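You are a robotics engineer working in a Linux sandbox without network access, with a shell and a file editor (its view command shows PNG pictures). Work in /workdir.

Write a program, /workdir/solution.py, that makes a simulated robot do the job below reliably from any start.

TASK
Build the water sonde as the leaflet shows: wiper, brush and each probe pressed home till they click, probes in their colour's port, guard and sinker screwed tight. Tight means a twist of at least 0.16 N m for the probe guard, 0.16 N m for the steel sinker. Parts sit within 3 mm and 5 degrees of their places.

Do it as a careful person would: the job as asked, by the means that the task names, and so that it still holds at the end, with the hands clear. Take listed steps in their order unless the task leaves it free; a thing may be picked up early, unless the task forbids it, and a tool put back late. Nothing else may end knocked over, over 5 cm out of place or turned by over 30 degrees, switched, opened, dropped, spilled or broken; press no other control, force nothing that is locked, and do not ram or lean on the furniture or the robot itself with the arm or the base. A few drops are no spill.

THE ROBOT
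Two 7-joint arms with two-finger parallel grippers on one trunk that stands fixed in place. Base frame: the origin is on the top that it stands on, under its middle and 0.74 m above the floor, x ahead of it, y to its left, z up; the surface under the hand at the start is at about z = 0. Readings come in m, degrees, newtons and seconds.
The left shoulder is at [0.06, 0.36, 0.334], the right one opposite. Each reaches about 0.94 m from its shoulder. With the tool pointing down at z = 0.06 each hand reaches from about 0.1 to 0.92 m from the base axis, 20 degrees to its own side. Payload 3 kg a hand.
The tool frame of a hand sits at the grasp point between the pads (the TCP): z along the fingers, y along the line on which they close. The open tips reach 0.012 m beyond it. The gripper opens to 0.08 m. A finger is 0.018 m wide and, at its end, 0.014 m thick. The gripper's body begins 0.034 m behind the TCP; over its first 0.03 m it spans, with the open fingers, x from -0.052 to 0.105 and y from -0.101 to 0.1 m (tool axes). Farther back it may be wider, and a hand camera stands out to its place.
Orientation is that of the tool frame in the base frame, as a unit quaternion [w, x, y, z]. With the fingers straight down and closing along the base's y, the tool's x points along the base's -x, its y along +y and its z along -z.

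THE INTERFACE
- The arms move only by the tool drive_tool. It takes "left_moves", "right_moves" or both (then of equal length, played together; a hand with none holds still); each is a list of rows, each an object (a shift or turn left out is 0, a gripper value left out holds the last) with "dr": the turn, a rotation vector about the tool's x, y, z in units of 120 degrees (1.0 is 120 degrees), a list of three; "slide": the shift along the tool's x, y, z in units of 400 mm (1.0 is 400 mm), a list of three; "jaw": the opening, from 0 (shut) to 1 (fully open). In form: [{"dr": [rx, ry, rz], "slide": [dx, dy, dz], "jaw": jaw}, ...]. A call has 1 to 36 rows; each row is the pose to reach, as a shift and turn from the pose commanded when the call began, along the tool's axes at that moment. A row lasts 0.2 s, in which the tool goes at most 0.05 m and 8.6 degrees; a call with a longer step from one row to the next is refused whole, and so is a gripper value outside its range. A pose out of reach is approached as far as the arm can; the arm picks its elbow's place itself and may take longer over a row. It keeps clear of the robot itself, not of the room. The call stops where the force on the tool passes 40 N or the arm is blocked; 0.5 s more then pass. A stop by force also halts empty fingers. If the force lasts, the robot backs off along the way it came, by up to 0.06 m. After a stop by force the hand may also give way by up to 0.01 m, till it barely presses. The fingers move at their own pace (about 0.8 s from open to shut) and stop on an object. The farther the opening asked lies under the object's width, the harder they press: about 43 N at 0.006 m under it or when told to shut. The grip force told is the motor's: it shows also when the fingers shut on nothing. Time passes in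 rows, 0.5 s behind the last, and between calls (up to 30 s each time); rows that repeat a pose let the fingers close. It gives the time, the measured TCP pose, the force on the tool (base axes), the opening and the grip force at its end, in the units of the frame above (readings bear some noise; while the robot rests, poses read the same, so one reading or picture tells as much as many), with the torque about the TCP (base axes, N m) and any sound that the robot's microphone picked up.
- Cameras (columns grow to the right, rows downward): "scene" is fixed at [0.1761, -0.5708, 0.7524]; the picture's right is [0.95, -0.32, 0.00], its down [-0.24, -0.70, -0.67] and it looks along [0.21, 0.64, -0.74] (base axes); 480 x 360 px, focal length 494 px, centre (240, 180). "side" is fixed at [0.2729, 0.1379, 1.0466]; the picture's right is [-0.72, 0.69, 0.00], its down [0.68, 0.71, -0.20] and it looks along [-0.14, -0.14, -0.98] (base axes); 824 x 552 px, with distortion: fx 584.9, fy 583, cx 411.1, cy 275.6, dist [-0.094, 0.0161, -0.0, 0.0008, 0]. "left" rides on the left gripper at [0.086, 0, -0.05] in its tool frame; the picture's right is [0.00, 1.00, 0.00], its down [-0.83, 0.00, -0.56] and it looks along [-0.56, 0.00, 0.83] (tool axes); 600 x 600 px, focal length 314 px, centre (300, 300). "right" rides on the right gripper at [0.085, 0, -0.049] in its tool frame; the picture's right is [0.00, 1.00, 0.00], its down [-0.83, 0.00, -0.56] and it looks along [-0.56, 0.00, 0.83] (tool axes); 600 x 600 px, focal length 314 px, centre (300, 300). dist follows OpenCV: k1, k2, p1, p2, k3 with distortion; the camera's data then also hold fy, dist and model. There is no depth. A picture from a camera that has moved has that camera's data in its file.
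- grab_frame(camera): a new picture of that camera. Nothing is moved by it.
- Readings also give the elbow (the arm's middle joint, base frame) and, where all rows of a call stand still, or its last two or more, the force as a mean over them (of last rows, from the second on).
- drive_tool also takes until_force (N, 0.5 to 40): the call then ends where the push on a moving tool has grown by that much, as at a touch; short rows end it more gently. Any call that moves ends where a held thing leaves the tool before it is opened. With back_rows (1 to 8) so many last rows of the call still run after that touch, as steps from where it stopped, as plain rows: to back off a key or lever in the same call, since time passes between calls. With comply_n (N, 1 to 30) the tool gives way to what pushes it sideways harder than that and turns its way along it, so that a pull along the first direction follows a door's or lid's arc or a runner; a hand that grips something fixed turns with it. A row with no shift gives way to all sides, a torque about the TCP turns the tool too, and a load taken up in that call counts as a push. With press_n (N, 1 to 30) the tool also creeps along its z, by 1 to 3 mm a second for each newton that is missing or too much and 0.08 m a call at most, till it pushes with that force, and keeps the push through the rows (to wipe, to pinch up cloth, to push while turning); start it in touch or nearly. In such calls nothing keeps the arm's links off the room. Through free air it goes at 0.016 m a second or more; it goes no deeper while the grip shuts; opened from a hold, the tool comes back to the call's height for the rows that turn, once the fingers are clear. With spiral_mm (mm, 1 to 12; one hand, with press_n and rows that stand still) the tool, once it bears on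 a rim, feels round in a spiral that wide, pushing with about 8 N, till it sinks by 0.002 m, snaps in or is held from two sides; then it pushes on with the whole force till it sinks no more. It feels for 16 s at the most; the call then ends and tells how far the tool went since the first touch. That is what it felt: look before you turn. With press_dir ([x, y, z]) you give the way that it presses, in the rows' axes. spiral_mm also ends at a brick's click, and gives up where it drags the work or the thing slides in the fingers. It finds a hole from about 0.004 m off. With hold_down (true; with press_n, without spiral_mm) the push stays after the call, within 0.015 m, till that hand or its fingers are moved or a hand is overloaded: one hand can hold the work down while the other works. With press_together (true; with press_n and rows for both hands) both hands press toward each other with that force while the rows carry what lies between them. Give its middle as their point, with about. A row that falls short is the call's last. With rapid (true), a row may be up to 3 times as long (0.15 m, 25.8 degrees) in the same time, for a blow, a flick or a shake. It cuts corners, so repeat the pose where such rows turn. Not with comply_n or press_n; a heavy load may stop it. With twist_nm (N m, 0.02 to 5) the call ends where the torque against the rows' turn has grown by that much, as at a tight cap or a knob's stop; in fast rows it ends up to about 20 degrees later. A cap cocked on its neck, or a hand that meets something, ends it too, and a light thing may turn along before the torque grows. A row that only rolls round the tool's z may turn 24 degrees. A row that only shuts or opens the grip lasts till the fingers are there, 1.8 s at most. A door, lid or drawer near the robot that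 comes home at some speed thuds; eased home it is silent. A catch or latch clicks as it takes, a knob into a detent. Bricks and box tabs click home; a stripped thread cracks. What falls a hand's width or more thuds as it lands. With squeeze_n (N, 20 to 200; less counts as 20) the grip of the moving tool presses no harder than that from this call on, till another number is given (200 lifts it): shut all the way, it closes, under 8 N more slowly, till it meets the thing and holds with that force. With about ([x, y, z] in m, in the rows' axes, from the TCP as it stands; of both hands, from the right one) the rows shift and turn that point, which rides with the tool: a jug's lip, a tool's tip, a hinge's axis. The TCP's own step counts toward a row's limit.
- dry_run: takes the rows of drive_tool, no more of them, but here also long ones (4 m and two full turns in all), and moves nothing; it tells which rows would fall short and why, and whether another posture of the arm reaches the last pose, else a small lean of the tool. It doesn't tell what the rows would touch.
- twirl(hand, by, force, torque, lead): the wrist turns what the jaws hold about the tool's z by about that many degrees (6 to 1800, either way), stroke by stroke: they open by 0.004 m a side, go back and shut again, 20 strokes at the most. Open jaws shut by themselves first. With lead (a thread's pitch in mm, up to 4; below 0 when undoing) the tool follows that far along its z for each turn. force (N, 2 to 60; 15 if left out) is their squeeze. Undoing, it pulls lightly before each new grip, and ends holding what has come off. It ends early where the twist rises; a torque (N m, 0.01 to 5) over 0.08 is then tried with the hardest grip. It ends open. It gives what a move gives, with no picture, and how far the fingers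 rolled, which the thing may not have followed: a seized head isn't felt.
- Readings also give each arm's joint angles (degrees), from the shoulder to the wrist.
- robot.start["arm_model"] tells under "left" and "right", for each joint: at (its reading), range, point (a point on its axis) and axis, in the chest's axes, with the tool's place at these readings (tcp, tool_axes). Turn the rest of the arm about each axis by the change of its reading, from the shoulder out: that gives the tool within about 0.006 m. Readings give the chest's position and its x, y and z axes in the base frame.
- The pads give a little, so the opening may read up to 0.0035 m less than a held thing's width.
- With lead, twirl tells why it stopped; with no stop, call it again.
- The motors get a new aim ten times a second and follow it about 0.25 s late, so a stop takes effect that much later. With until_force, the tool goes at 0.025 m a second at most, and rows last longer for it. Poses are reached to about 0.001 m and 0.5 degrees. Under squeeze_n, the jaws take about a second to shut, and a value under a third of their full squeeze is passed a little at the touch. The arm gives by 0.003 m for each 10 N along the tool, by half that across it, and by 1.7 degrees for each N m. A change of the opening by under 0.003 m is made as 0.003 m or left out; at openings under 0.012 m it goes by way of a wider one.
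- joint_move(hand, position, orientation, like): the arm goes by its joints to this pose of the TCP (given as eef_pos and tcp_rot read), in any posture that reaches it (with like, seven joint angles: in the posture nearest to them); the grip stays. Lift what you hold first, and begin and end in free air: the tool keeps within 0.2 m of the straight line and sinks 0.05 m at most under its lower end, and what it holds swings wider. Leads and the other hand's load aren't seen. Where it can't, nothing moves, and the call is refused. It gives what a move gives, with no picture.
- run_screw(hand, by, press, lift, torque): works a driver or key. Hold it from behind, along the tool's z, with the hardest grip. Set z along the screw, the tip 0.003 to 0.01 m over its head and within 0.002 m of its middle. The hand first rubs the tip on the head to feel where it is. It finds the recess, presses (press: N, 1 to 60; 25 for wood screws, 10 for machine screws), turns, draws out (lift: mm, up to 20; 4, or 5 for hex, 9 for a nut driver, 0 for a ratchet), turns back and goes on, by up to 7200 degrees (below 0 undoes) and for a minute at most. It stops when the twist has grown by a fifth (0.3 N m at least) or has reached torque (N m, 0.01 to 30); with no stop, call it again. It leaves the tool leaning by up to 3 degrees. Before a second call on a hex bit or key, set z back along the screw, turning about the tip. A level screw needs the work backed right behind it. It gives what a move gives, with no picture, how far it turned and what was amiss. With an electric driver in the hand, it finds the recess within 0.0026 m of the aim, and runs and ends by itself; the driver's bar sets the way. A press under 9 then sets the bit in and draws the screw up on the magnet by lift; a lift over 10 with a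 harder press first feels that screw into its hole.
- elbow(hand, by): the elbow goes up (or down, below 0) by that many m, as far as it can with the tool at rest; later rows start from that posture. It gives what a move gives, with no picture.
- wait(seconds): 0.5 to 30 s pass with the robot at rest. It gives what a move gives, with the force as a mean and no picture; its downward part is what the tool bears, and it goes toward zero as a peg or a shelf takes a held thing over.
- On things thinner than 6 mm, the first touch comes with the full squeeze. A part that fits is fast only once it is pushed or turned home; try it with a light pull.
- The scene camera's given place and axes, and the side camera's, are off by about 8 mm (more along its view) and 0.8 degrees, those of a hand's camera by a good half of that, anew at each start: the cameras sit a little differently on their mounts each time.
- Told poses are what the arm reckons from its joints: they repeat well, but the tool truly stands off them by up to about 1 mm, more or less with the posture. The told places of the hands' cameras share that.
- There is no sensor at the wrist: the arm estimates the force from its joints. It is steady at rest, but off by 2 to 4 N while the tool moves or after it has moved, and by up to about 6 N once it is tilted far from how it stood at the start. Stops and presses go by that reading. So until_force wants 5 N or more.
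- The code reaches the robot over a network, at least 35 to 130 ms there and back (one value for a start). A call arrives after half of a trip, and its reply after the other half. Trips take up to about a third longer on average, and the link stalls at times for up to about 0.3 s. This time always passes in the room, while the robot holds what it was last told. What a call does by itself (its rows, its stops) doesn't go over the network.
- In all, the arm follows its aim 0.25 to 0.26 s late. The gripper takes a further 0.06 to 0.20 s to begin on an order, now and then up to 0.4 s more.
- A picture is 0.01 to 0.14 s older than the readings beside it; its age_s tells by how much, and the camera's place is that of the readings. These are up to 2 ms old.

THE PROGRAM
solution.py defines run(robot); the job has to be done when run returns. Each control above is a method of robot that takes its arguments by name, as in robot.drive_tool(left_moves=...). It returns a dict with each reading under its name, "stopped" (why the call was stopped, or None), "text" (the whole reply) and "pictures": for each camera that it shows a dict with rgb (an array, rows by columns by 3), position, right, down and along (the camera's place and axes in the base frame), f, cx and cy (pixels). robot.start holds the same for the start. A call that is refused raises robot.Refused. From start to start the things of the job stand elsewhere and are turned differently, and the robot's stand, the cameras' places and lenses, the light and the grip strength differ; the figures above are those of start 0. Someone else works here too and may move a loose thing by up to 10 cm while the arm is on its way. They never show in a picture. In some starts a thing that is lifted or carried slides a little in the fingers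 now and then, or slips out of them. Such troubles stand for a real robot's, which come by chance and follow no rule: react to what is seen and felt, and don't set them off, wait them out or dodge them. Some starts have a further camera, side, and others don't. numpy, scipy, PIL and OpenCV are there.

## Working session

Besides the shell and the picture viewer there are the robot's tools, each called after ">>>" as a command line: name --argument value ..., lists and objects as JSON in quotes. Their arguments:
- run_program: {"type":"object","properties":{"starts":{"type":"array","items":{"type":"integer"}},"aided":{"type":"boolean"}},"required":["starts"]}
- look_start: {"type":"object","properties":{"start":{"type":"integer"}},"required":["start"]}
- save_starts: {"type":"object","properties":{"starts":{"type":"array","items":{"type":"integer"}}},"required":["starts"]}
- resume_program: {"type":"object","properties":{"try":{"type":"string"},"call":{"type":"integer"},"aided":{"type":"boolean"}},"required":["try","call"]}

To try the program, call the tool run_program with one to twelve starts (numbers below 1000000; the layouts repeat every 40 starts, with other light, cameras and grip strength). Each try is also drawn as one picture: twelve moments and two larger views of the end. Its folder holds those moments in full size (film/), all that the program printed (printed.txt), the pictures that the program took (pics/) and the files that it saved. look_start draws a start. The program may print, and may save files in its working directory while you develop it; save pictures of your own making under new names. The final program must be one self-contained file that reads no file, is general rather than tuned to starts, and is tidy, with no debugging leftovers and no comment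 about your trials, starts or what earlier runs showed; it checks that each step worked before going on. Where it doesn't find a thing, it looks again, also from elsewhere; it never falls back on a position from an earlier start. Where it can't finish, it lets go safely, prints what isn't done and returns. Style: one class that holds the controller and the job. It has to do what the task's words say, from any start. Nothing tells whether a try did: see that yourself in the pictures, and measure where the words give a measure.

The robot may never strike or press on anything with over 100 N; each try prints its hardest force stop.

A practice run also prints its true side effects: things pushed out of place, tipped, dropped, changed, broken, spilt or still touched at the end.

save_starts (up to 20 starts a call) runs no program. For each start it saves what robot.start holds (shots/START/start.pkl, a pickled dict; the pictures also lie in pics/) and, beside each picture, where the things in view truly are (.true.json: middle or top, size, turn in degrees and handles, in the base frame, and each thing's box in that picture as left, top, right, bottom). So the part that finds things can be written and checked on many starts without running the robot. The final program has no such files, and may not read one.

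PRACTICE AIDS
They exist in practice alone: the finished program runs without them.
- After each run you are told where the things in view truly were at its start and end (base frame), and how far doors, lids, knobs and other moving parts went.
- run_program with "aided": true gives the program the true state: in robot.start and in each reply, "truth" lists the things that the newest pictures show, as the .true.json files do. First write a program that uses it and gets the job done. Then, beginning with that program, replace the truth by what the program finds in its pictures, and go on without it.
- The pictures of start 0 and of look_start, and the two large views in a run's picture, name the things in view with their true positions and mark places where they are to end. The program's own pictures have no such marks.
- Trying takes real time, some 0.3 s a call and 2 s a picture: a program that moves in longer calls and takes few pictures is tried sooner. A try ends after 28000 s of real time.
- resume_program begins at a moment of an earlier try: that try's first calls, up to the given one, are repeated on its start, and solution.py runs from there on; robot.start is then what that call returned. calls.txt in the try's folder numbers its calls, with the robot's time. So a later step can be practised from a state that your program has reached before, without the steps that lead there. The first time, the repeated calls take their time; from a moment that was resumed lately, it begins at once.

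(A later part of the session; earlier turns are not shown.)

>>> run_program --starts '[352,353,354,355,356,357,358,359,360,361,362,363]' --aided true

```text
start 352: the program ran to its end; ended at 590 s after 345 calls; force stops 0; side effects: none; picture: runs/060_start352/film.png
truly, at the start (base frame, m): wiper motor middle [0.203, 0.107, 0.052], turned -87.0 degrees; acidity probe middle [0.25, 0.16, 0.047], turned -87.0 degrees; conductivity probe middle [0.197, 0.207, 0.047], turned -87.0 degrees; oxygen probe middle [0.253, 0.11, 0.047], turned -87.0 degrees; turbidity probe middle [0.2, 0.157, 0.047], turned -87.0 degrees; nitrate probe middle [0.247, 0.21, 0.047], turned -87.0 degrees; wiper brush middle [0.345, 0.248, 0.008], turned -163.0 degrees; probe guard middle [0.406, 0.013, 0.043], turned 7.0 degrees; steel sinker middle [0.358, -0.231, 0.011], turned -78.0 degrees; leaflet middle [0.589, -0.092, 0.133], turned -93.0 degrees; extraction cartridge middle [0.295, 0.441, 0.047], turned -90.0 degrees; extraction cartridge middle [0.295, 0.487, 0.047], turned -90.0 degrees; bleed knob middle [0.39, 0.46, 0.01], turned -90.0 degrees; extraction cartridge middle [0.295, 0.533, 0.047], turned -90.0 degrees; vacuum gauge middle [0.4, 0.55, 0.017], turned -90.0 degrees; flow valve middle [0.245, 0.441, 0.025], turned -90.0 degrees
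truly, at the end (base frame, m): wiper motor middle [0.29, 0.0, 0.135], turned 175.0 degrees; acidity probe middle [0.262, 0.0, 0.13], turned 165.0 degrees; conductivity probe middle [0.281, -0.027, 0.13], turned -149.0 degrees; oxygen probe middle [0.313, -0.017, 0.13], turned -11.0 degrees; turbidity probe middle [0.313, 0.017, 0.13], turned -50.0 degrees; nitrate probe middle [0.281, 0.027, 0.13], turned -113.0 degrees; wiper brush middle [0.29, 0.0, 0.176], turned 90.0 degrees; probe guard middle [0.29, 0.0, 0.161], turned 76.0 degrees; steel sinker middle [0.29, 0.0, 0.225], turned -169.0 degrees
The sonde is built.
time 590.0

start 353: the program ran to its end; ended at 686 s after 403 calls; force stops 0; side effects: none; picture: runs/060_start353/film.png
truly, at the start (base frame, m): wiper motor middle [0.16, 0.064, 0.052], turned -58.0 degrees; acidity probe middle [0.176, 0.133, 0.047], turned -58.0 degrees; conductivity probe middle [0.107, 0.149, 0.047], turned -58.0 degrees; oxygen probe middle [0.202, 0.091, 0.047], turned -58.0 degrees; turbidity probe middle [0.133, 0.107, 0.047], turned -58.0 degrees; nitrate probe middle [0.15, 0.176, 0.047], turned -58.0 degrees; wiper brush middle [0.371, -0.271, 0.008], turned -91.0 degrees; probe guard middle [0.269, -0.24, 0.043], turned 130.0 degrees; steel sinker middle [0.47, -0.389, 0.011], turned -104.0 degrees; leaflet middle [0.494, 0.028, 0.133], turned -88.0 degrees
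truly, at the end (base frame, m): wiper motor middle [0.29, -0.1, 0.135], turned 5.0 degrees; acidity probe middle [0.261, -0.1, 0.13], turned -13.0 degrees; conductivity probe middle [0.281, -0.128, 0.13], turned 33.0 degrees; oxygen probe middle [0.314, -0.117, 0.13], turned -13.0 degrees; turbidity probe middle [0.313, -0.083, 0.13], turned -47.0 degrees; nitrate probe middle [0.281, -0.073, 0.13], turned -83.0 degrees; wiper brush middle [0.29, -0.1, 0.176], turned -90.0 degrees; probe guard middle [0.29, -0.1, 0.161], turned -179.0 degrees; steel sinker middle [0.29, -0.1, 0.225], turned -81.0 degrees; leaflet middle [0.604, 0.64, 0.133], turned -90.0 degrees; leaflet middle [0.494, 0.028, 0.133], turned -88.0 degrees
The sonde is built.
time 686.1

start 354: the program ran to its end; ended at 557 s after 361 calls; force stops 0; side effects: none; picture: runs/060_start354/film.png
truly, at the start (base frame, m): wiper motor middle [0.228, 0.147, 0.052], turned -67.0 degrees; acidity probe middle [0.255, 0.213, 0.047], turned -67.0 degrees; conductivity probe middle [0.189, 0.24, 0.047], turned -67.0 degrees; oxygen probe middle [0.274, 0.167, 0.047], turned -67.0 degrees; turbidity probe middle [0.208, 0.194, 0.047], turned -67.0 degrees; nitrate probe middle [0.235, 0.259, 0.047], turned -67.0 degrees; wiper brush middle [0.357, -0.264, 0.008], turned -75.0 degrees; probe guard middle [0.411, 0.096, 0.043], turned 169.0 degrees; steel sinker middle [0.267, -0.165, 0.011], turned -50.0 degrees; leaflet middle [0.604, 0.0, 0.133], turned -90.0 degrees; bleed knob middle [0.39, 0.46, 0.01], turned -90.0 degrees
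truly, at the end (base frame, m): wiper motor middle [0.29, 0.0, 0.135], turned -87.0 degrees; acidity probe middle [0.261, 0.0, 0.13], turned -2.0 degrees; conductivity probe middle [0.281, -0.028, 0.13], turned -145.0 degrees; oxygen probe middle [0.313, -0.017, 0.13], turned 140.0 degrees; turbidity probe middle [0.313, 0.017, 0.13], turned -58.0 degrees; nitrate probe middle [0.281, 0.027, 0.13], turned -94.0 degrees; wiper brush middle [0.29, 0.0, 0.176], turned 90.0 degrees; probe guard middle [0.29, 0.0, 0.161], turned 83.0 degrees; steel sinker middle [0.29, 0.0, 0.225], turned -11.0 degrees
Trouble with the brush: it is not where it was
The sonde is built.
time 557.1

start 355: the program ran to its end; ended at 623 s after 374 calls; force stops 0; side effects: none; picture: runs/060_start355/film.png
truly, at the start (base frame, m): wiper motor middle [0.227, 0.158, 0.052], turned -96.0 degrees; acidity probe middle [0.282, 0.203, 0.047], turned -96.0 degrees; conductivity probe middle [0.237, 0.258, 0.047], turned -96.0 degrees; oxygen probe middle [0.277, 0.153, 0.047], turned -96.0 degrees; turbidity probe middle [0.232, 0.208, 0.047], turned -96.0 degrees; nitrate probe middle [0.287, 0.253, 0.047], turned -96.0 degrees; wiper brush middle [0.433, -0.334, 0.008], turned 50.0 degrees; probe guard middle [0.1, -0.18, 0.043], turned -43.0 degrees; steel sinker middle [0.394, -0.118, 0.011], turned -128.0 degrees; leaflet middle [0.577, 0.025, 0.133], turned -82.0 degrees; probe block middle [0.257, 0.205, 0.011], turned -96.0 degrees; bleed knob middle [0.39, 0.46, 0.01], turned -90.0 degrees; extraction cartridge middle [0.295, 0.441, 0.047], turned -90.0 degrees; extraction cartridge middle [0.295, 0.487, 0.047], turned -90.0 degrees; flow valve middle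 [0.245, 0.441, 0.025], turned -90.0 degrees
truly, at the end (base frame, m): wiper motor middle [0.29, 0.0, 0.135], turned -97.0 degrees; acidity probe middle [0.261, 0.0, 0.13], turned 176.0 degrees; conductivity probe middle [0.281, -0.028, 0.13], turned -160.0 degrees; oxygen probe middle [0.313, -0.017, 0.13], turned -26.0 degrees; turbidity probe middle [0.313, 0.017, 0.13], turned -45.0 degrees; nitrate probe middle [0.281, 0.027, 0.13], turned 174.0 degrees; wiper brush middle [0.29, 0.0, 0.176], turned 90.0 degrees; probe guard middle [0.29, 0.0, 0.161], turned -9.0 degrees; steel sinker middle [0.29, 0.0, 0.225], turned 151.0 degrees; leaflet middle [0.604, 0.74, 0.133], turned -90.0 degrees
The sonde is built.
time 623.2

start 356: the program ran to its end; ended at 726 s after 453 calls; force stops 0; side effects: none; picture: runs/060_start356/film.png
truly, at the start (base frame, m): wiper motor middle [0.298, 0.109, 0.052], turned -73.0 degrees; acidity probe middle [0.33, 0.172, 0.047], turned -73.0 degrees; conductivity probe middle [0.268, 0.205, 0.047], turned -73.0 degrees; oxygen probe middle [0.345, 0.124, 0.047], turned -73.0 degrees; turbidity probe middle [0.283, 0.157, 0.047], turned -73.0 degrees; nitrate probe middle [0.316, 0.219, 0.047], turned -73.0 degrees; wiper brush middle [0.12, -0.09, 0.008], turned -138.0 degrees; probe guard middle [0.333, -0.171, 0.043], turned 30.0 degrees; steel sinker middle [0.168, -0.235, 0.011], turned 74.0 degrees; leaflet middle [0.548, 0.087, 0.133], turned -83.0 degrees; probe block middle [0.307, 0.164, 0.011], turned -73.0 degrees; bleed knob middle [0.39, 0.46, 0.01], turned -90.0 degrees; extraction cartridge middle [0.295, 0.441, 0.047], turned -90.0 degrees; extraction cartridge middle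 [0.295, 0.487, 0.047], turned -90.0 degrees
truly, at the end (base frame, m): wiper motor middle [0.29, 0.0, 0.135], turned 162.0 degrees; acidity probe middle [0.261, 0.0, 0.13], turned -18.0 degrees; conductivity probe middle [0.281, -0.027, 0.13], turned 17.0 degrees; oxygen probe middle [0.313, -0.017, 0.13], turned 162.0 degrees; turbidity probe middle [0.314, 0.017, 0.13], turned 114.0 degrees; nitrate probe middle [0.281, 0.027, 0.13], turned 10.0 degrees; wiper brush middle [0.289, 0.0, 0.176], turned -90.0 degrees; probe guard middle [0.29, 0.0, 0.161], turned -132.0 degrees; steel sinker middle [0.29, 0.0, 0.225], turned 141.0 degrees
Trouble with the blue probe: it slipped out of the fingers
Trouble with the blue probe: it slipped out of the fingers
Trouble with the guard: it slipped out of the fingers
The sonde is built.
time 726.2

start 357: the program ran to its end; ended at 653 s after 380 calls; force stops 0; side effects: none; picture: runs/060_start357/film.png
truly, at the start (base frame, m): wiper motor middle [0.279, 0.132, 0.052], turned -117.0 degrees; acidity probe middle [0.346, 0.154, 0.047], turned -117.0 degrees; conductivity probe middle [0.324, 0.222, 0.047], turned -117.0 degrees; oxygen probe middle [0.324, 0.11, 0.047], turned -117.0 degrees; turbidity probe middle [0.302, 0.177, 0.047], turned -117.0 degrees; nitrate probe middle [0.369, 0.199, 0.047], turned -117.0 degrees; wiper brush middle [0.391, -0.09, 0.008], turned 145.0 degrees; probe guard middle [0.203, -0.124, 0.043], turned 144.0 degrees; steel sinker middle [0.322, -0.217, 0.011], turned -80.0 degrees; leaflet middle [0.579, 0.01, 0.133], turned -86.0 degrees; extraction cartridge middle [0.295, 0.441, 0.047], turned -90.0 degrees; bleed knob middle [0.39, 0.46,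 0.01], turned -90.0 degrees; probe block middle [0.324, 0.166, 0.011], turned -117.0 degrees; extraction cartridge middle [0.295, 0.487, 0.047], turned -90.0 degrees; flow valve middle [0.245, 0.441, 0.025], turned -90.0 degrees; extraction cartridge middle [0.295, 0.533, 0.047], turned -90.0 degrees
truly, at the end (base frame, m): wiper motor middle [0.29, 0.0, 0.135], turned 100.0 degrees; acidity probe middle [0.261, 0.0, 0.13], turned 163.0 degrees; conductivity probe middle [0.281, -0.028, 0.13], turned -153.0 degrees; oxygen probe middle [0.313, -0.017, 0.13], turned 153.0 degrees; turbidity probe middle [0.313, 0.017, 0.13], turned -54.0 degrees; nitrate probe middle [0.281, 0.027, 0.13], turned -10.0 degrees; wiper brush middle [0.29, 0.0, 0.176], turned 90.0 degrees; probe guard middle [0.29, 0.0, 0.161], turned -17.0 degrees; steel sinker middle [0.29, 0.0, 0.225], turned 42.0 degrees
Trouble with the guard: the fingers missed it
The sonde is built.
time 653.4

start 358: the program ran to its end; ended at 716 s after 427 calls; force stops 0; side effects: none; picture: runs/060_start358/film.png
truly, at the start (base frame, m): wiper motor middle [0.205, 0.27, 0.052], turned -125.0 degrees; acidity probe middle [0.275, 0.282, 0.047], turned -125.0 degrees; conductivity probe middle [0.263, 0.352, 0.047], turned -125.0 degrees; oxygen probe middle [0.246, 0.241, 0.047], turned -125.0 degrees; turbidity probe middle [0.234, 0.311, 0.047], turned -125.0 degrees; nitrate probe middle [0.304, 0.323, 0.047], turned -125.0 degrees; wiper brush middle [0.255, -0.292, 0.008], turned 54.0 degrees; probe guard middle [0.4, -0.039, 0.043], turned 139.0 degrees; steel sinker middle [0.284, -0.083, 0.011], turned 87.0 degrees; leaflet middle [0.599, 0.091, 0.133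], turned -90.0 degrees; extraction cartridge middle [0.295, 0.541, 0.047], turned -90.0 degrees; probe block middle [0.255, 0.296, 0.011], turned -125.0 degrees; bleed knob middle [0.39, 0.56, 0.01], turned -90.0 degrees; extraction cartridge middle [0.295, 0.587, 0.047], turned -90.0 degrees; flow valve middle [0.245, 0.541, 0.025], turned -90.0 degrees; extraction cartridge middle [0.295, 0.633, 0.047], turned -90.0 degrees
truly, at the end (base frame, m): wiper motor middle [0.29, 0.1, 0.135], turned 171.0 degrees; acidity probe middle [0.261, 0.1, 0.13], turned 173.0 degrees; conductivity probe middle [0.281, 0.072, 0.13], turned -167.0 degrees; oxygen probe middle [0.313, 0.083, 0.13], turned 152.0 degrees; turbidity probe middle [0.314, 0.117, 0.13], turned -45.0 degrees; nitrate probe middle [0.281, 0.127, 0.13], turned -171.0 degrees; wiper brush middle [0.29, 0.099, 0.176], turned 89.0 degrees; probe guard middle [0.29, 0.1, 0.161], turned 12.0 degrees; steel sinker middle [0.29, 0.1, 0.225], turned -178.0 degrees
Trouble with the sinker: it slipped out of the fingers
Trouble with the sinker: it slipped out of the fingers
The sonde is built.
time 716.0

start 359: the program ran to its end; ended at 1018 s after 594 calls; force stops 1, the hardest at 40 N; side effects: none; picture: runs/060_start359/film.png
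truly, at the start (base frame, m): wiper motor middle [0.163, 0.103, 0.052], turned -73.0 degrees; acidity probe middle [0.196, 0.165, 0.047], turned -73.0 degrees; conductivity probe middle [0.134, 0.198, 0.047], turned -73.0 degrees; oxygen probe middle [0.211, 0.117, 0.047], turned -73.0 degrees; turbidity probe middle [0.149, 0.151, 0.047], turned -73.0 degrees; nitrate probe middle [0.182, 0.213, 0.047], turned -73.0 degrees; wiper brush middle [0.394, 0.117, 0.008], turned -108.0 degrees; probe guard middle [0.264, -0.183, 0.043], turned 58.0 degrees; steel sinker middle [0.371, -0.345, 0.011], turned 135.0 degrees; leaflet middle [0.588, 0.025, 0.133], turned -92.0 degrees; extraction cartridge middle [0.295, 0.441, 0.047], turned -90.0 degrees; bleed knob middle [0.39, 0.46, 0.01], turned -90.0 degrees; extraction cartridge middle [0.295, 0.487, 0.047], turned -90.0 degrees; flow valve middle [0.245, 0.441, 0.025], turned -90.0 degrees
truly, at the end (base frame, m): wiper motor middle [0.29, 0.0, 0.135], turned -65.0 degrees; acidity probe middle [0.261, 0.0, 0.13], turned -10.0 degrees; conductivity probe middle [0.281, -0.028, 0.13], turned -153.0 degrees; oxygen probe middle [0.314, -0.017, 0.13], turned -19.0 degrees; turbidity probe middle [0.313, 0.017, 0.13], turned 160.0 degrees; nitrate probe middle [0.281, 0.028, 0.13], turned -101.0 degrees; wiper brush middle [0.29, 0.0, 0.176], turned -90.0 degrees; probe guard middle [0.29, 0.0, 0.161], turned 70.0 degrees; steel sinker middle [0.29, 0.0, 0.225], turned 154.0 degrees
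Trouble with the wiper: it slipped out of the fingers
Trouble with the blue probe: it slipped out of the fingers
Trouble with the guard: it slipped out of the fingers
Trouble with the sinker: it is not where it was
Trouble with the sinker: it slipped out of the fingers
Trouble with the sinker: the hand met something on its way down
Trouble with the sinker: the hand met something on its way down
Trouble with the sinker: the hand met something on its way down
The sonde is built.
time 1018.1

start 360: the program ran to its end; ended at 1324 s after 793 calls; force stops 0; side effects: sn guard on the floor; sp leaflet was pushed out of place; picture: runs/060_start360/film.png
truly, at the start (base frame, m): wiper motor middle [0.17, 0.113, 0.052], turned -76.0 degrees; acidity probe middle [0.206, 0.174, 0.047], turned -76.0 degrees; conductivity probe middle [0.146, 0.211, 0.047], turned -76.0 degrees; oxygen probe middle [0.218, 0.125, 0.047], turned -76.0 degrees; turbidity probe middle [0.158, 0.162, 0.047], turned -76.0 degrees; nitrate probe middle [0.195, 0.222, 0.047], turned -76.0 degrees; wiper brush middle [0.186, -0.161, 0.008], turned 125.0 degrees; probe guard middle [0.354, -0.145, 0.043], turned -6.0 degrees; steel sinker middle [0.207, -0.021, 0.011], turned 79.0 degrees; leaflet middle [0.585, -0.033, 0.133], turned -85.0 degrees; bleed knob middle [0.39, 0.46, 0.01], turned -90.0 degrees; vacuum gauge middle [0.4, 0.55, 0.017], turned -90.0 degrees; extraction cartridge middle [0.295, 0.441, 0.047], turned -90.0 degrees; extraction cartridge middle [0.295, 0.487, 0.047], turned -90.0 degrees; extraction cartridge middle [0.295, 0.533, 0.047], turned -90.0 degrees; extraction cartridge middle [0.295, 0.579, 0.047], turned -90.0 degrees
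truly, at the end (base frame, m): wiper motor middle [0.29, -0.001, 0.135], turned 175.0 degrees; acidity probe middle [0.261, 0.0, 0.13], turned 158.0 degrees; conductivity probe middle [0.281, -0.028, 0.13], turned -157.0 degrees; oxygen probe middle [0.313, -0.017, 0.13], turned -6.0 degrees; turbidity probe middle [0.313, 0.017, 0.13], turned -24.0 degrees; nitrate probe middle [0.281, 0.028, 0.13], turned -105.0 degrees; wiper brush middle [0.29, -0.001, 0.176], turned -90.0 degrees; probe guard middle [1.013, 0.453, -0.697], turned 88.0 degrees; steel sinker middle [0.207, -0.021, 0.011], turned 79.0 degrees; leaflet middle [0.59, -0.035, 0.133], turned -87.0 degrees
Trouble with the guard: it slipped out of the fingers
Trouble with the guard: it slipped out of the fingers
Trouble with the guard: it is not found
Trouble with the guard: it is not found
Trouble with the guard: it is not found
Trouble with the guard: it is not found
Trouble with the guard: it is not found
Trouble with the guard: it is not found
Trouble with the guard: it is not found
Trouble with the guard: it is not found
Stopped (guard: it is not found). Not built in: guard, sinker
time 1324.1

start 361: the program ran to its end; ended at 606 s after 368 calls; force stops 0; side effects: none; picture: runs/060_start361/film.png
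truly, at the start (base frame, m): wiper motor middle [0.193, 0.086, 0.052], turned -60.0 degrees; acidity probe middle [0.211, 0.154, 0.047], turned -60.0 degrees; conductivity probe middle [0.143, 0.173, 0.047], turned -60.0 degrees; oxygen probe middle [0.236, 0.111, 0.047], turned -60.0 degrees; turbidity probe middle [0.168, 0.13, 0.047], turned -60.0 degrees; nitrate probe middle [0.187, 0.198, 0.047], turned -60.0 degrees; wiper brush middle [0.132, -0.22, 0.008], turned -68.0 degrees; probe guard middle [0.45, -0.244, 0.043], turned -127.0 degrees; steel sinker middle [0.248, -0.133, 0.011], turned 33.0 degrees; leaflet middle [0.51, 0.127, 0.133], turned -86.0 degrees
truly, at the end (base frame, m): wiper motor middle [0.29, 0.0, 0.135], turned 2.0 degrees; acidity probe middle [0.261, 0.0, 0.13], turned -15.0 degrees; conductivity probe middle [0.281, -0.028, 0.13], turned -150.0 degrees; oxygen probe middle [0.314, -0.017, 0.13], turned -55.0 degrees; turbidity probe middle [0.313, 0.017, 0.13], turned 138.0 degrees; nitrate probe middle [0.281, 0.027, 0.13], turned -85.0 degrees; wiper brush middle [0.29, 0.0, 0.176], turned -90.0 degrees; probe guard middle [0.29, 0.0, 0.161], turned -59.0 degrees; steel sinker middle [0.29, 0.0, 0.225], turned -160.0 degrees; leaflet middle [0.51, 0.127, 0.133], turned -86.0 degrees
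The sonde is built.
time 606.0

start 362: the program ran to its end; ended at 627 s after 369 calls; force stops 0; side effects: none; picture: runs/060_start362/film.png
truly, at the start (base frame, m): wiper motor middle [0.134, 0.088, 0.052], turned -112.0 degrees; acidity probe middle [0.199, 0.116, 0.047], turned -112.0 degrees; conductivity probe middle [0.171, 0.181, 0.047], turned -112.0 degrees; oxygen probe middle [0.18, 0.07, 0.047], turned -112.0 degrees; turbidity probe middle [0.152, 0.135, 0.047], turned -112.0 degrees; nitrate probe middle [0.217, 0.162, 0.047], turned -112.0 degrees; wiper brush middle [0.367, -0.378, 0.008], turned -130.0 degrees; probe guard middle [0.453, -0.049, 0.043], turned 28.0 degrees; steel sinker middle [0.285, -0.263, 0.011], turned -150.0 degrees; leaflet middle [0.598, -0.118, 0.133], turned -90.0 degrees
truly, at the end (base frame, m): wiper motor middle [0.29, -0.1, 0.135], turned -95.0 degrees; acidity probe middle [0.261, -0.1, 0.13], turned -23.0 degrees; conductivity probe middle [0.281, -0.128, 0.13], turned -57.0 degrees; oxygen probe middle [0.313, -0.117, 0.13], turned 147.0 degrees; turbidity probe middle [0.313, -0.083, 0.13], turned 130.0 degrees; nitrate probe middle [0.281, -0.073, 0.13], turned -4.0 degrees; wiper brush middle [0.291, -0.1, 0.176], turned -90.0 degrees; probe guard middle [0.29, -0.1, 0.161], turned 44.0 degrees; steel sinker middle [0.29, -0.1, 0.225], turned -10.0 degrees
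The sonde is built.
time 627.2

start 363: the program ran to its end; ended at 743 s after 411 calls; force stops 0; side effects: none; picture: runs/060_start363/film.png
truly, at the start (base frame, m): wiper motor middle [0.285, 0.105, 0.052], turned -56.0 degrees; acidity probe middle [0.298, 0.174, 0.047], turned -56.0 degrees; conductivity probe middle [0.229, 0.187, 0.047], turned -56.0 degrees; oxygen probe middle [0.327, 0.133, 0.047], turned -56.0 degrees; turbidity probe middle [0.257, 0.146, 0.047], turned -56.0 degrees; nitrate probe middle [0.27, 0.216, 0.047], turned -56.0 degrees; wiper brush middle [0.411, -0.022, 0.008], turned 171.0 degrees; probe guard middle [0.31, -0.117, 0.043], turned 71.0 degrees; steel sinker middle [0.418, -0.256, 0.011], turned -75.0 degrees; leaflet middle [0.605, -0.03, 0.133], turned -88.0 degrees
truly, at the end (base frame, m): wiper motor middle [0.29, 0.0, 0.135], turned 16.0 degrees; acidity probe middle [0.26, 0.0, 0.13], turned 175.0 degrees; conductivity probe middle [0.281, -0.028, 0.13], turned 35.0 degrees; oxygen probe middle [0.314, -0.017, 0.13], turned -18.0 degrees; turbidity probe middle [0.313, 0.017, 0.13], turned -48.0 degrees; nitrate probe middle [0.281, 0.027, 0.13], turned -84.0 degrees; wiper brush middle [0.29, 0.001, 0.176], turned 90.0 degrees; probe guard middle [0.29, 0.0, 0.161], turned 85.0 degrees; steel sinker middle [0.29, 0.0, 0.225], turned -175.0 degrees; leaflet middle [0.604, 0.74, 0.133], turned -90.0 degrees
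Trouble with the guard: the fingers missed it
Trouble with the guard: the hand met something on its way down
The sonde is built.
time 743.0
```

```bash
cd /workdir && cat dev/lg.sh && W=210 dev/lg.sh 060_start360 guard | head -90
```

```text
#!/bin/bash
# lg.sh run from [to]
sed -n "/===== $2/,/===== ${3:-zzz}/p" /workdir/runs/$1*/log.txt | sed "s/stopped in row/STOP row/; s/(the readings.*//; s/; the commanded.*//; s/(left hand)://; s/(right hand)://; s/the force on the tool changed.*/touch/; s/the torque grew.*/twist/; s/'//g; s/until_force/uf/" | cut -c1-${W:-190}
===== guard after call 186
plan sinker 0 left tilt 25 w 0.042 skew 0 cost 7.7 9.3s
  #188 t331.8 l 9  p[0.2779 -0.1895 0.3304] F[0 -0 0] Tz0.16 g0.0796 q[50 14 20 100 -3 77 11]
  #191 t334.3 l 8  p[0.4331 -0.0995 0.3303] F[-1 -0 -2] Tz0.06 g0.0796 q[39 14 14 99 -5 78 -6]
find guard [189, 192] r0.70 err[0.5 0.1 -0.9] yaw -87.8 true -6.0 tilt 90
note guard [ 0.352  -0.0794  0.0421] err[0.5 0.1 -0.9] yaw -87.8 true -6.0 tilt 90
find sinker [189, 192] r0.44 err[1.4 0.4 0.0] yaw 0.0 true 79.0 tilt 0
note sinker [ 0.2084 -0.0206  0.    ] err[1.4 0.4 0.0] yaw 0.0 true 79.0 tilt 0
plan guard 0 None 0.0s
plan guard 4 left tilt 45 w 0.0315 skew 0 cost 5.5 3.3s
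  #194 t340.1 l 9  p[0.3561 -0.1972 0.1920] F[1 -1 -1] Tz0.55 g0.0477 q[60 57 14 52 -25 115 -17]
hover guard #195 r0.59 d [-0.2 -0.4  0. ] err[0.4 -0.2 -0.9] yaw -87.7 true -6.0 tilt 90
  #196 t341.5 l 3  p[0.3566 -0.1985 0.0925] F[1 -2 1] Tz0.33 g0.0477 q[61 66 13 51 -25 108 -15]
  #197 t343.3 l 6 {uf: 8} p[0.3569 -0.1971 0.0718] F[1 -2 0] Tz0.46 g0.0477 q[61 68 13 50 -25 107 -15]
  #198 t345.5 l 8 {uf: 8} p[0.3565 -0.1971 0.0424] F[-1 -2 -0] Tz0.30 g0.0477 q[61 71 12 48 -25 105 -15]
  #199 t346.7 l 1  p[0.3566 -0.1970 0.0424] F[-1 -2 1] Tz0.29 g0.0314 q[61 71 12 48 -25 105 -15]
  #200 t347.6 l 2  p[0.3565 -0.1973 0.0916] F[2 -0 -2] Tz0.49 g0.0314 q[61 65 13 52 -24 108 -15]
  #201 t350.4 l 13  p[0.3539 -0.1955 0.3096] F[2 -1 -3] Tz0.47 g0.0314 q[67 61 5 27 -22 134 -26] left hand out of reach, approached as far as the arm can: row 6 (row 6: the arm is stretched; short by 0.032 m an
  #202 t355.2 l JM  p[0.3694 0.1602 0.4503] F[1 -1 -0] Tz0.31 g0.0312 q[21 -17 -5 122 30 107 -134]
  #204 t357.9 l 10  p[0.3694 0.1612 0.1671] F[-0 1 -2] Tz0.30 g0.0312 q[22 4 -4 142 34 71 -154]
  #205 t360.8 l 36 {uf: 6} p[0.3695 0.1618 0.1207] F[-1 -0 -0] Tz0.14 g0.0312 q[22 11 -3 142 36 66 -158] STOP row 12  touch
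  #206 t362.0 l 3 {press_n: 2} p[0.3695 0.1616 0.1207] F[-2 -0 3] Tz0.14 g0.0312 q[22 11 -3 142 36 66 -158]
note guard [0.3694 0.1615 0.0034] err[4.3 3.5 -0.1] yaw -150.0 true 33.0 tilt 5
  #207 t363.4 l 1  p[0.3695 0.1617 0.1207] F[-1 -0 -0] Tz0.13 g0.0391 q[22 11 -3 142 36 66 -158]
  #208 t365.0 l 5  p[0.3973 0.1779 0.2012] F[0 -2 -1] Tz0.17 g0.0391 q[19 3 -4 137 30 77 -153]
  #210 t370.3 l 21  p[0.3206 0.0850 0.3301] F[1 0 -0] Tz-0.05 g0.08 q[22 -25 22 141 11 73 4]
  #213 t372.8 l 8  p[0.4190 0.2370 0.3302] F[2 0 -2] Tz0.12 g0.08 q[11 -24 8 141 1 72 -15]
find guard [211, 214] r0.65 err[0.5 0.3 -0.5] yaw 0.0 true 34.0 tilt 0
note guard [0.3605 0.1573 0.    ] err[0.5 0.3 -0.5] yaw 0.0 true 34.0 tilt 0
find sinker [211, 214] r0.60 err[-0.3 0.9 0.0] yaw 0.0 true 79.0 tilt 0
note sinker [ 0.2067 -0.0201  0.    ] err[-0.3 0.9 0.0] yaw 0.0 true 79.0 tilt 0
plan guard 0 left tilt 0 w 0.0315 skew 0 cost 1.7 1.4s
  #216 t379.1 l 15  p[0.3602 0.1573 0.2672] F[-1 3 0] Tz-0.01 g0.0481 q[33 -28 1 157 0 51 -86]
hover guard #217 r0.52 d [-0.1  0.   0. ] err[0.5 0.3 -0.5] yaw 0.0 true 34.0 tilt 0
  #218 t380.5 l 3  p[0.3595 0.1571 0.1677] F[1 -0 -1] Tz0.28 g0.0481 q[33 -14 1 163 1 32 -86]
  #219 t382.1 l 5 {uf: 8} p[0.3608 0.1570 0.1488] F[1 0 -2] Tz0.09 g0.0481 q[33 -10 1 163 1 27 -86]
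  #220 t384.3 l 8 {uf: 8} p[0.3609 0.1572 0.1180] F[2 2 0] Tz-0.01 g0.0481 q[33 -4 1 163 -0 20 -86]
  #221 t385.4 l 1  p[0.3608 0.1573 0.1178] F[1 2 0] Tz-0.02 g0.0312 q[33 -4 1 163 -0 20 -86]
  #222 t386.4 l 2  p[0.3606 0.1577 0.1685] F[-0 0 -2] Tz0.14 g0.0312 q[33 -14 1 163 0 31 -86]
  #224 t388.5 l 12  p[0.3613 0.1579 0.2937] F[1 0 -1] Tz0.12 g0.0 q[33 -31 1 155 0 55 -86] STOP row 4  the held thing left the tool
RECOVER
note guard [0.3615 0.1577 0.1759] err[-67.6 110.7 195.4] yaw 0.0 true 60.0 tilt 94
  #225 t390.1 l 1  p[0.3613 0.1580 0.2935] F[1 -0 -1] Tz0.13 g0.0401 q[33 -31 1 155 0 56 -86]
  #226 t391.3 l 3  p[0.3607 0.1587 0.3941] F[-1 -0 0] Tz-0.21 g0.0401 q[33 -36 0 144 0 72 -86]
plan sinker 0 left tilt 25 w 0.042 skew 0 cost 7.7 6.7s
  #228 t399.9 l 15  p[0.3115 0.0827 0.3293] F[-1 -0 -0] Tz0.13 g0.08 q[21 -27 24 142 12 73 3]
  #231 t402.4 l 8  p[0.4119 0.2324 0.3306] F[1 -0 0] Tz0.25 g0.08 q[11 -25 9 142 1 72 -15]
find guard [229, 232] r0.65 err[0.1 -0.1 -0.9] yaw -33.7 true 56.0 tilt 90
note guard [0.3636 0.0662 0.0421] err[0.1 -0.1 -0.9] yaw -33.7 true 56.0 tilt 90
  #234 t409.2 l 10  p[0.4060 0.0847 0.1991] F[0 -0 0] Tz0.17 g0.08 q[24 -6 15 147 2 38 -43]
  #237 t414.5 l 22  p[0.4620 -0.0046 0.1999] F[1 -2 0] Tz-0.13 g0.08 q[23 10 20 128 -5 43 -175]
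  #240 t419.8 l 22  p[0.3903 0.0149 0.2012] F[-0 -2 -1] Tz0.09 g0.08 q[30 -0 16 140 0 40 -20]
  #241 t422.6 l 11  p[0.3616 0.0286 0.1999] F[-0 -1 0] Tz0.13 g0.08 q[29 -5 19 146 2 39 46]
find guard [235, 238, 242] r0.20 err[0.6 0.9 22.5] yaw 0.0 true 56.0 tilt 90
find guard [235, 238, 242] r0.63 err[0.3 0.3 -0.9] yaw -34.3 true 56.0 tilt 90
find guard [235, 238, 242] r0.26 err[6.4 1.9 6.5] yaw -48.7 true 56.0 tilt 90
note guard [0.3642 0.0672 0.0421] err[0.3 0.3 -0.9] yaw -34.3 true 56.0 tilt 90
find sinker [229, 232] r0.62 err[-0.7 0.5 0.0] yaw 0.0 true 79.0 tilt 0
note sinker [ 0.2063 -0.0205  0.    ] err[-0.7 0.5 0.0] yaw 0.0 true 79.0 tilt 0
plan guard 0 None 0.0s
plan guard 4 left tilt 55 w 0.0125 skew 0 cost 9.8 1.3s
  #244 t432.6 l 10  p[0.3996 0.0484 0.2296] F[-1 0 -1] Tz0.46 g0.0287 q[24 14 16 115 6 86 2]
hover guard #245 r0.46 d [-0.8 -1.2  0. ] err[0.1 0.2 -0.9] yaw -33.2 true 56.0 tilt 90
  #246 t434.1 l 3  p[0.3993 0.0483 0.1288] F[1 1 0] Tz0.49 g0.0287 q[24 23 15 118 4 73 2]
  #247 t435.7 l 5 {uf: 8} p[0.3994 0.0476 0.1107] F[-1 -0 -0] Tz0.30 g0.0287 q[27 25 13 118 4 71 2]
  #248 t437.8 l 8 {uf: 8} p[0.3993 0.0478 0.0794] F[2 -0 -0] Tz0.51 g0.0287 q[27 29 12 118 4 68 2]
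  #249 t439.0 l 1  p[0.3993 0.0479 0.0794] F[2 0 -0] Tz0.51 g0.0135 q[27 29 12 118 4 68 2]
  #250 t440.0 l 2  p[0.3992 0.0486 0.1296] F[2 -1 -4] Tz0.31 g0.0135 q[26 23 13 118 4 74 2]
  #252 t445.7 l 22  p[0.5534 0.2898 0.3100] F[0 -0 2] Tz-0.06 g0.0135 q[-6 9 2 112 31 90 -139]
  #253 t447.7 l 7  p[0.5511 0.2889 0.0895] F[-1 2 -2] Tz0.05 g0.0135 q[-6 30 4 117 33 68 -151]
  #254 t450.4 l 23 {uf: 6} p[0.5509 0.2887 0.0549] F[0 0 1] Tz0.08 g0.0135 q[-4 34 2 116 34 65 -153] STOP row 11  touch
  #255 t451.5 l 14 {uf: 6} p[0.5512 0.2886 0.0538] F[1 1 2] Tz0.00 g0.0135 q[-5 34 3 115 34 65 -154] STOP row 2  touch
  #256 t452.5 l 14 {uf: 6} p[0.5504 0.2888 0.0532] F[0 1 -0] Tz0.08 g0.0135 q[-5 34 3 116 34 65 -153] STOP row 2  touch
  #257 t453.7 l 3 {press_n: 2} p[0.5504 0.2888 0.0530] F[0 1 -0] Tz0.08 g0.0135 q[-5 34 3 116 34 65 -154]
note guard [0.533  0.266  0.0062] err[-0.8 0.3 -1.6] yaw -119.9 true 53.0 tilt 10
  #258 t454.7 l 1  p[0.5505 0.2888 0.0530] F[0 1 1] Tz0.07 g0.0205 q[-5 34 3 116 34 65 -154]
  #259 t456.3 l 5  p[0.5687 0.3135 0.1356] F[-1 2 2] Tz0.32 g0.0205 q[-7 27 2 113 31 75 -150]
  #261 t461.8 l 21  p[0.5044 0.1687 0.3304] F[1 1 -0] Tz0.14 g0.0794 q[19 -5 3 123 2 72 9]
  #264 t464.2 l 8  p[0.5454 0.3428 0.3304] F[-1 0 -1] Tz0.23 g0.0794 q[10 -5 -7 123 -2 72 -9]
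find guard [262, 265] r0.64 err[-0.1 -0.0 -0.5] yaw 0.0 true 54.0 tilt 0
note guard [0.5309 0.261  0.    ] err[-0.1 -0.0 -0.5] yaw 0.0 true 54.0 tilt 0
plan guard 0 left tilt 0 w 0.0315 skew 0 cost 1.1 0.8s
  #267 t467.6 l 6  p[0.5310 0.2607 0.2682] F[0 -1 1] Tz-0.02 g0.0475 q[14 -7 -2 136 -0 50 -18]
hover guard #268 r0.63 d [-0.3 -0.3  0. ] err[-0.3 -0.3 -0.5] yaw 0.0 true 54.0 tilt 0
  #269 t469.0 l 3  p[0.5306 0.2606 0.1679] F[0 1 -2] Tz-0.01 g0.0475 q[14 4 -2 141 0 35 -18]
  #270 t470.5 l 5 {uf: 8} p[0.5303 0.2606 0.1477] F[-0 1 -0] Tz0.13 g0.0475 q[14 7 -2 141 0 32 -18]
  #271 t472.7 l 8 {uf: 8} p[0.5305 0.2609 0.1180] F[2 -0 -1] Tz0.22 g0.0475 q[14 11 -2 141 2 27 -19]
  #272 t473.7 l 1  p[0.5305 0.2609 0.1180] F[2 -0 -1] Tz0.22 g0.0312 q[14 11 -2 141 2 27 -20]
  #273 t474.7 l 2  p[0.5306 0.2607 0.1682] F[-1 1 -2] Tz0.07 g0.031 q[14 4 -2 141 1 35 -19]
  #275 t476.7 l 16  p[0.5314 0.2605 0.3045] F[-2 -1 -0] Tz0.06 g0.0 q[13 -10 -2 134 0 55 -18] heard: thud STOP row 4  the held thing left the tool
```

View /workdir/runs/060_start360/film.png

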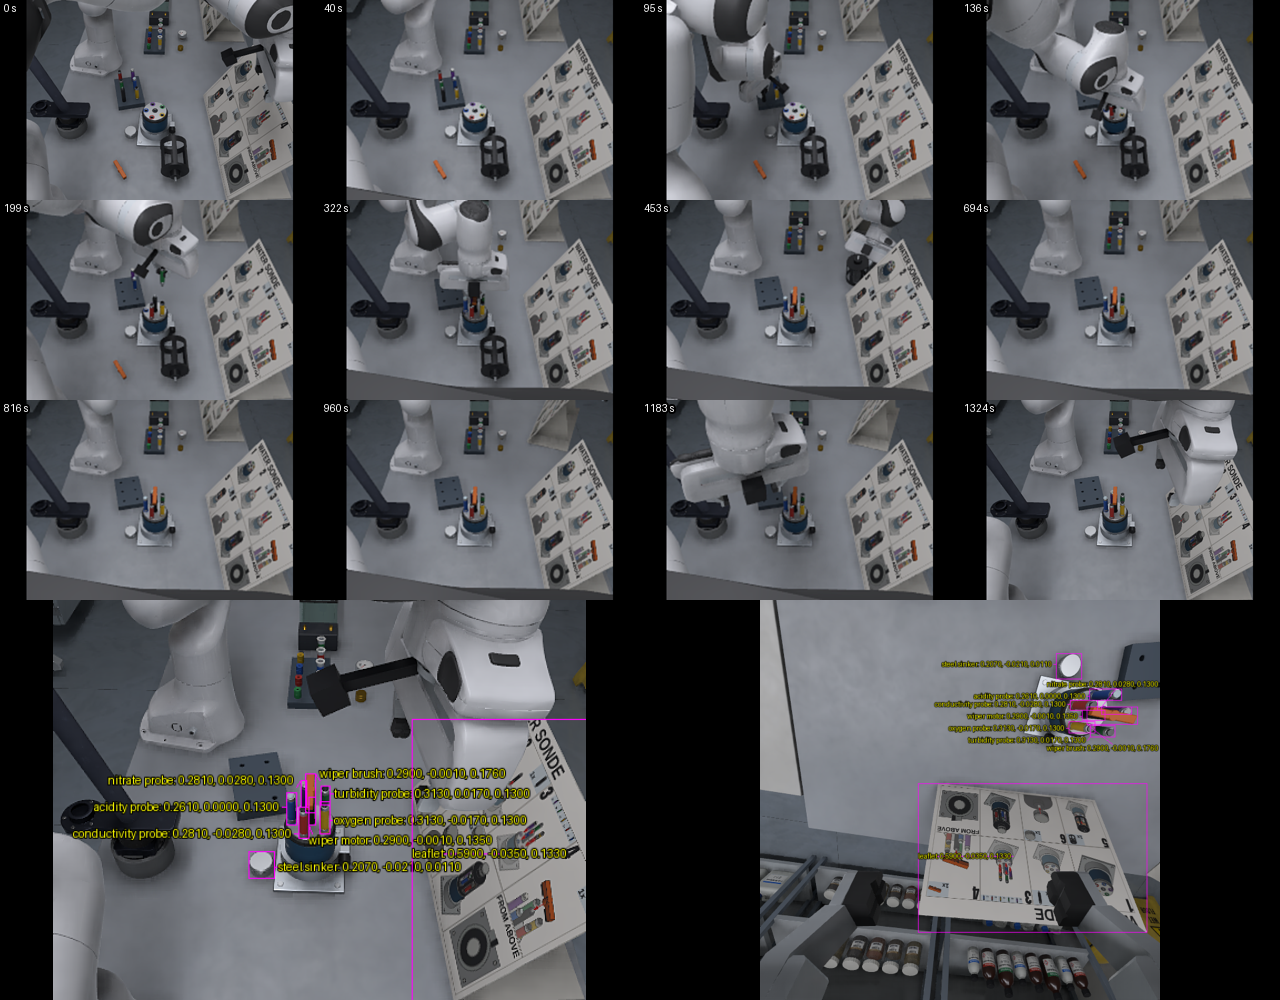

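```bash
cd /workdir && W=200 dev/lg.sh 060_start360 guard | sed -n '91,135p'; grep -n "STOP\|stopped" runs/060_start360/log.txt | tail -8 | cut -c1-200; cat runs/060_start360/printed.txt | tail -8 | cut -c1-600
```

```text
RECOVER
note guard [0.5321 0.2605 0.1865] err[-89.1 60.4 207.0] yaw 0.0 true 18.0 tilt 89
  #276 t477.9 l 1  p[0.5314 0.2605 0.3048] F[-1 -2 -0] Tz0.04 g0.0401 q[13 -10 -2 134 0 56 -18] heard: thud, thud
  #277 t479.1 l 3  p[0.5310 0.2612 0.4047] F[1 -0 -1] Tz0.08 g0.0401 q[13 -14 -1 124 0 70 -18] heard: thud
plan sinker 0 left tilt 25 w 0.042 skew 0 cost 7.3 4.8s
  #279 t485.8 l 6  p[0.5137 0.1718 0.3299] F[1 1 -1] Tz0.30 g0.08 q[16 -4 6 122 2 72 9]
  #282 t488.3 l 8  p[0.5509 0.3491 0.3294] F[0 -0 2] Tz0.25 g0.08 q[6 -4 -4 122 -2 72 -9]
find guard [280, 283] r0.14 err[-479.5 -305.7 751.7] yaw -87.2 true 88.0 tilt 90
  #285 t493.2 l 8  p[0.5133 0.1717 0.4306] F[-0 1 -0] Tz0.24 g0.08 q[15 -7 6 110 2 86 9]
  #288 t495.7 l 8  p[0.5497 0.3489 0.4293] F[-1 -0 -0] Tz0.09 g0.08 q[6 -6 -4 110 -2 87 -9]
find guard [286, 289] r0.16 err[-680.9 -393.1 788.3] yaw 84.9 true 88.0 tilt 90
  #291 t504.7 l 20  p[0.2192 -0.2333 0.4309] F[1 -1 -2] Tz0.17 g0.08 q[49 20 32 78 -8 95 13]
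  #294 t507.0 l 7  p[0.3726 -0.1653 0.4293] F[-2 -2 -1] Tz0.07 g0.08 q[38 18 27 80 -9 94 -3]
find guard [292, 295] r0.20 err[-478.0 -640.7 746.5] yaw 2.9 true 88.0 tilt 90
note guard [ 0.4956 -0.1896  0.1018] err[-478.0 -640.7 746.5] yaw 2.9 true 88.0 tilt 90
  #297 t513.4 l 8  p[0.4609 -0.1274 0.2654] F[1 -1 -0] Tz0.23 g0.08 q[32 19 20 105 -8 57 16]
  #300 t517.1 l 14  p[0.4621 -0.2512 0.2648] F[-1 -0 -4] Tz0.06 g0.08 q[51 37 8 75 -5 68 99]
  #303 t522.4 l 22  p[0.5961 -0.0785 0.3204] F[-0 1 0] Tz0.00 g0.08 q[17 29 29 83 -15 71 -65]
  #304 t523.5 l 3  p[0.6017 -0.0692 0.3224] F[1 0 0] Tz0.13 g0.08 q[15 29 30 83 -15 72 -74]
find guard [298, 301, 305] r0.05 err[-482.1 -649.3 762.5] yaw 0.0 true 88.0 tilt 90
find guard [298, 301, 305] r0.09 err[-478.3 -615.1 739.1] yaw -77.5 true 88.0 tilt 90
find guard [298, 301, 305] r0.06 err[-480.0 -646.0 751.7] yaw 23.4 true 88.0 tilt 90
  #307 t532.6 l 15  p[0.2784 0.0968 0.4289] F[-2 0 -0] Tz0.12 g0.08 q[16 -32 25 130 13 96 1]
  #310 t535.0 l 8  p[0.3824 0.2450 0.4301] F[1 -1 -1] Tz0.39 g0.08 q[9 -29 11 130 0 94 -18]
find guard [308, 311] r0.18 err[-739.7 -5.2 739.1] yaw -98.1 true 88.0 tilt 90
  #313 t541.8 l 11  p[0.2189 -0.0259 0.4303] F[2 0 -2] Tz0.25 g0.08 q[28 -20 34 119 8 92 -14]
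  #316 t543.7 l 5  p[0.2556 0.0264 0.4302] F[-1 2 -1] Tz0.01 g0.08 q[28 -28 27 128 9 88 -23]
find guard [314, 317] r0.11 err[-842.3 -276.7 762.5] yaw 0.0 true 88.0 tilt 90
  #318 t547.4 l 1  p[0.2556 0.0265 0.4506] F[0 -0 -1] Tz0.06 g0.08 q[28 -28 26 125 8 90 -23]
  #319 t550.5 l JM  p[0.4127 0.6781 0.4680] F[2 -2 0] Tz0.08 g0.08 q[32 -38 -56 115 -31 86 -2]
  #320 t551.3 r 1  p[0.4131 -0.6770 0.4499] F[1 1 0] Tz0.21 g0.0796 q[31 -37 -56 118 -31 84 -2]
  #321 t553.5 r JM  p[0.4244 -0.3881 0.4500] F[0 1 -0] Tz-0.11 g0.0796 q[2 -29 -4 128 -4 90 -11]
  #323 t554.8 r 3  p[0.4246 -0.3891 0.4298] F[0 1 1] Tz0.10 g0.0796 q[2 -28 -4 131 -4 88 -11]
  #326 t557.3 r 8  p[0.3935 -0.2103 0.4296] F[2 1 -0] Tz0.07 g0.0796 q[10 -29 10 131 7 88 8]
find guard [324, 327] r0.17 err[-488.3 -644.6 762.5] yaw 0.0 true 88.0 tilt 90
RECOVER
  #328 t561.0 r 1  p[0.3934 -0.2106 0.4500] F[0 3 -0] Tz-0.06 g0.0796 q[10 -29 10 128 6 90 8]
plan sinker 0 left tilt 25 w 0.042 skew 0 cost 8.1 3.9s
  #329 t565.6 r 1  p[0.3934 -0.2106 0.4501] F[0 3 0] Tz-0.05 g0.0796 q[10 -29 10 128 6 90 8]
  #330 t568.6 r JM  p[0.5076 -0.2831 0.4496] F[-0 2 3] Tz-0.02 g0.0796 q[-68 -35 61 112 24 95 -34]
  #332 t570.8 r 7  p[0.5656 -0.2721 0.3307] F[1 2 -0] Tz0.11 g0.0796 q[-85 -29 85 116 25 78 -30]
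  #335 t573.2 r 8  p[0.5041 -0.1028 0.3301] F[1 2 1] Tz0.16 g0.0796 q[-67 -33 84 115 32 82 -15]
find guard [333, 336] r0.17 err[-478.0 -503.6 739.1] yaw -91.3 true 88.0 tilt 90
  #337 t577.1 r 4  p[0.4525 -0.1327 0.4502] F[2 2 0] Tz0.18 g0.0796 q[-51 -37 61 112 29 98 -17]
  #338 t580.6 r JM  p[0.5077 -0.2829 0.4496] F[2 2 1] Tz0.11 g0.0796 q[46 -15 -32 114 -8 90 -3]
143:  #154 t272.2 r 6 {'until_force': 7} p[0.2800 0.0285 0.1525] F[1 2 -4] Tz-0.01 g0.0137 q[28 2 32 148 -2 30 -46] stopped in row 6 (right hand): the force on the tool changed by as much as was asked
173:  #181 t317.8 l 6 {'until_force': 7} p[0.2908 -0.0005 0.1839] F[0 -1 1] Tz0.01 g0.0139 q[44 -6 13 150 2 36 -35] stopped in row 6 (left hand): the force on the tool changed by as much as was asked;
200:  #205 t360.8 l 36 {'until_force': 6} p[0.3695 0.1618 0.1207] F[-1 -0 -0] Tz0.14 g0.0312 q[22 11 -3 142 36 66 -158] stopped in row 12 (left hand): the force on the tool changed by as much as was a
219:  #224 t388.5 l 12  p[0.3613 0.1579 0.2937] F[1 0 -1] Tz0.12 g0.0 q[33 -31 1 155 0 55 -86] stopped in row 4 (left hand): the held thing left the tool; the commanded pose is now the measured one
250:  #254 t450.4 l 23 {'until_force': 6} p[0.5509 0.2887 0.0549] F[0 0 1] Tz0.08 g0.0135 q[-4 34 2 116 34 65 -153] stopped in row 11 (left hand): the force on the tool changed by as much as was asked
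251:  #255 t451.5 l 14 {'until_force': 6} p[0.5512 0.2886 0.0538] F[1 1 2] Tz0.00 g0.0135 q[-5 34 3 115 34 65 -154] stopped in row 2 (left hand): the force on the tool changed by as much as was asked;
252:  #256 t452.5 l 14 {'until_force': 6} p[0.5504 0.2888 0.0532] F[0 1 -0] Tz0.08 g0.0135 q[-5 34 3 116 34 65 -153] stopped in row 2 (left hand): the force on the tool changed by as much as was asked
269:  #275 t476.7 l 16  p[0.5314 0.2605 0.3045] F[-2 -1 -0] Tz0.06 g0.0 q[13 -10 -2 134 0 55 -18] heard: thud stopped in row 4 (left hand): the held thing left the tool; the commanded pose is now the 
Trouble with the guard: it is not found
Trouble with the guard: it is not found
Trouble with the guard: it is not found
Trouble with the guard: it is not found
Trouble with the guard: it is not found
Trouble with the guard: it is not found
Stopped (guard: it is not found). Not built in: guard, sinker
time 1324.1
```

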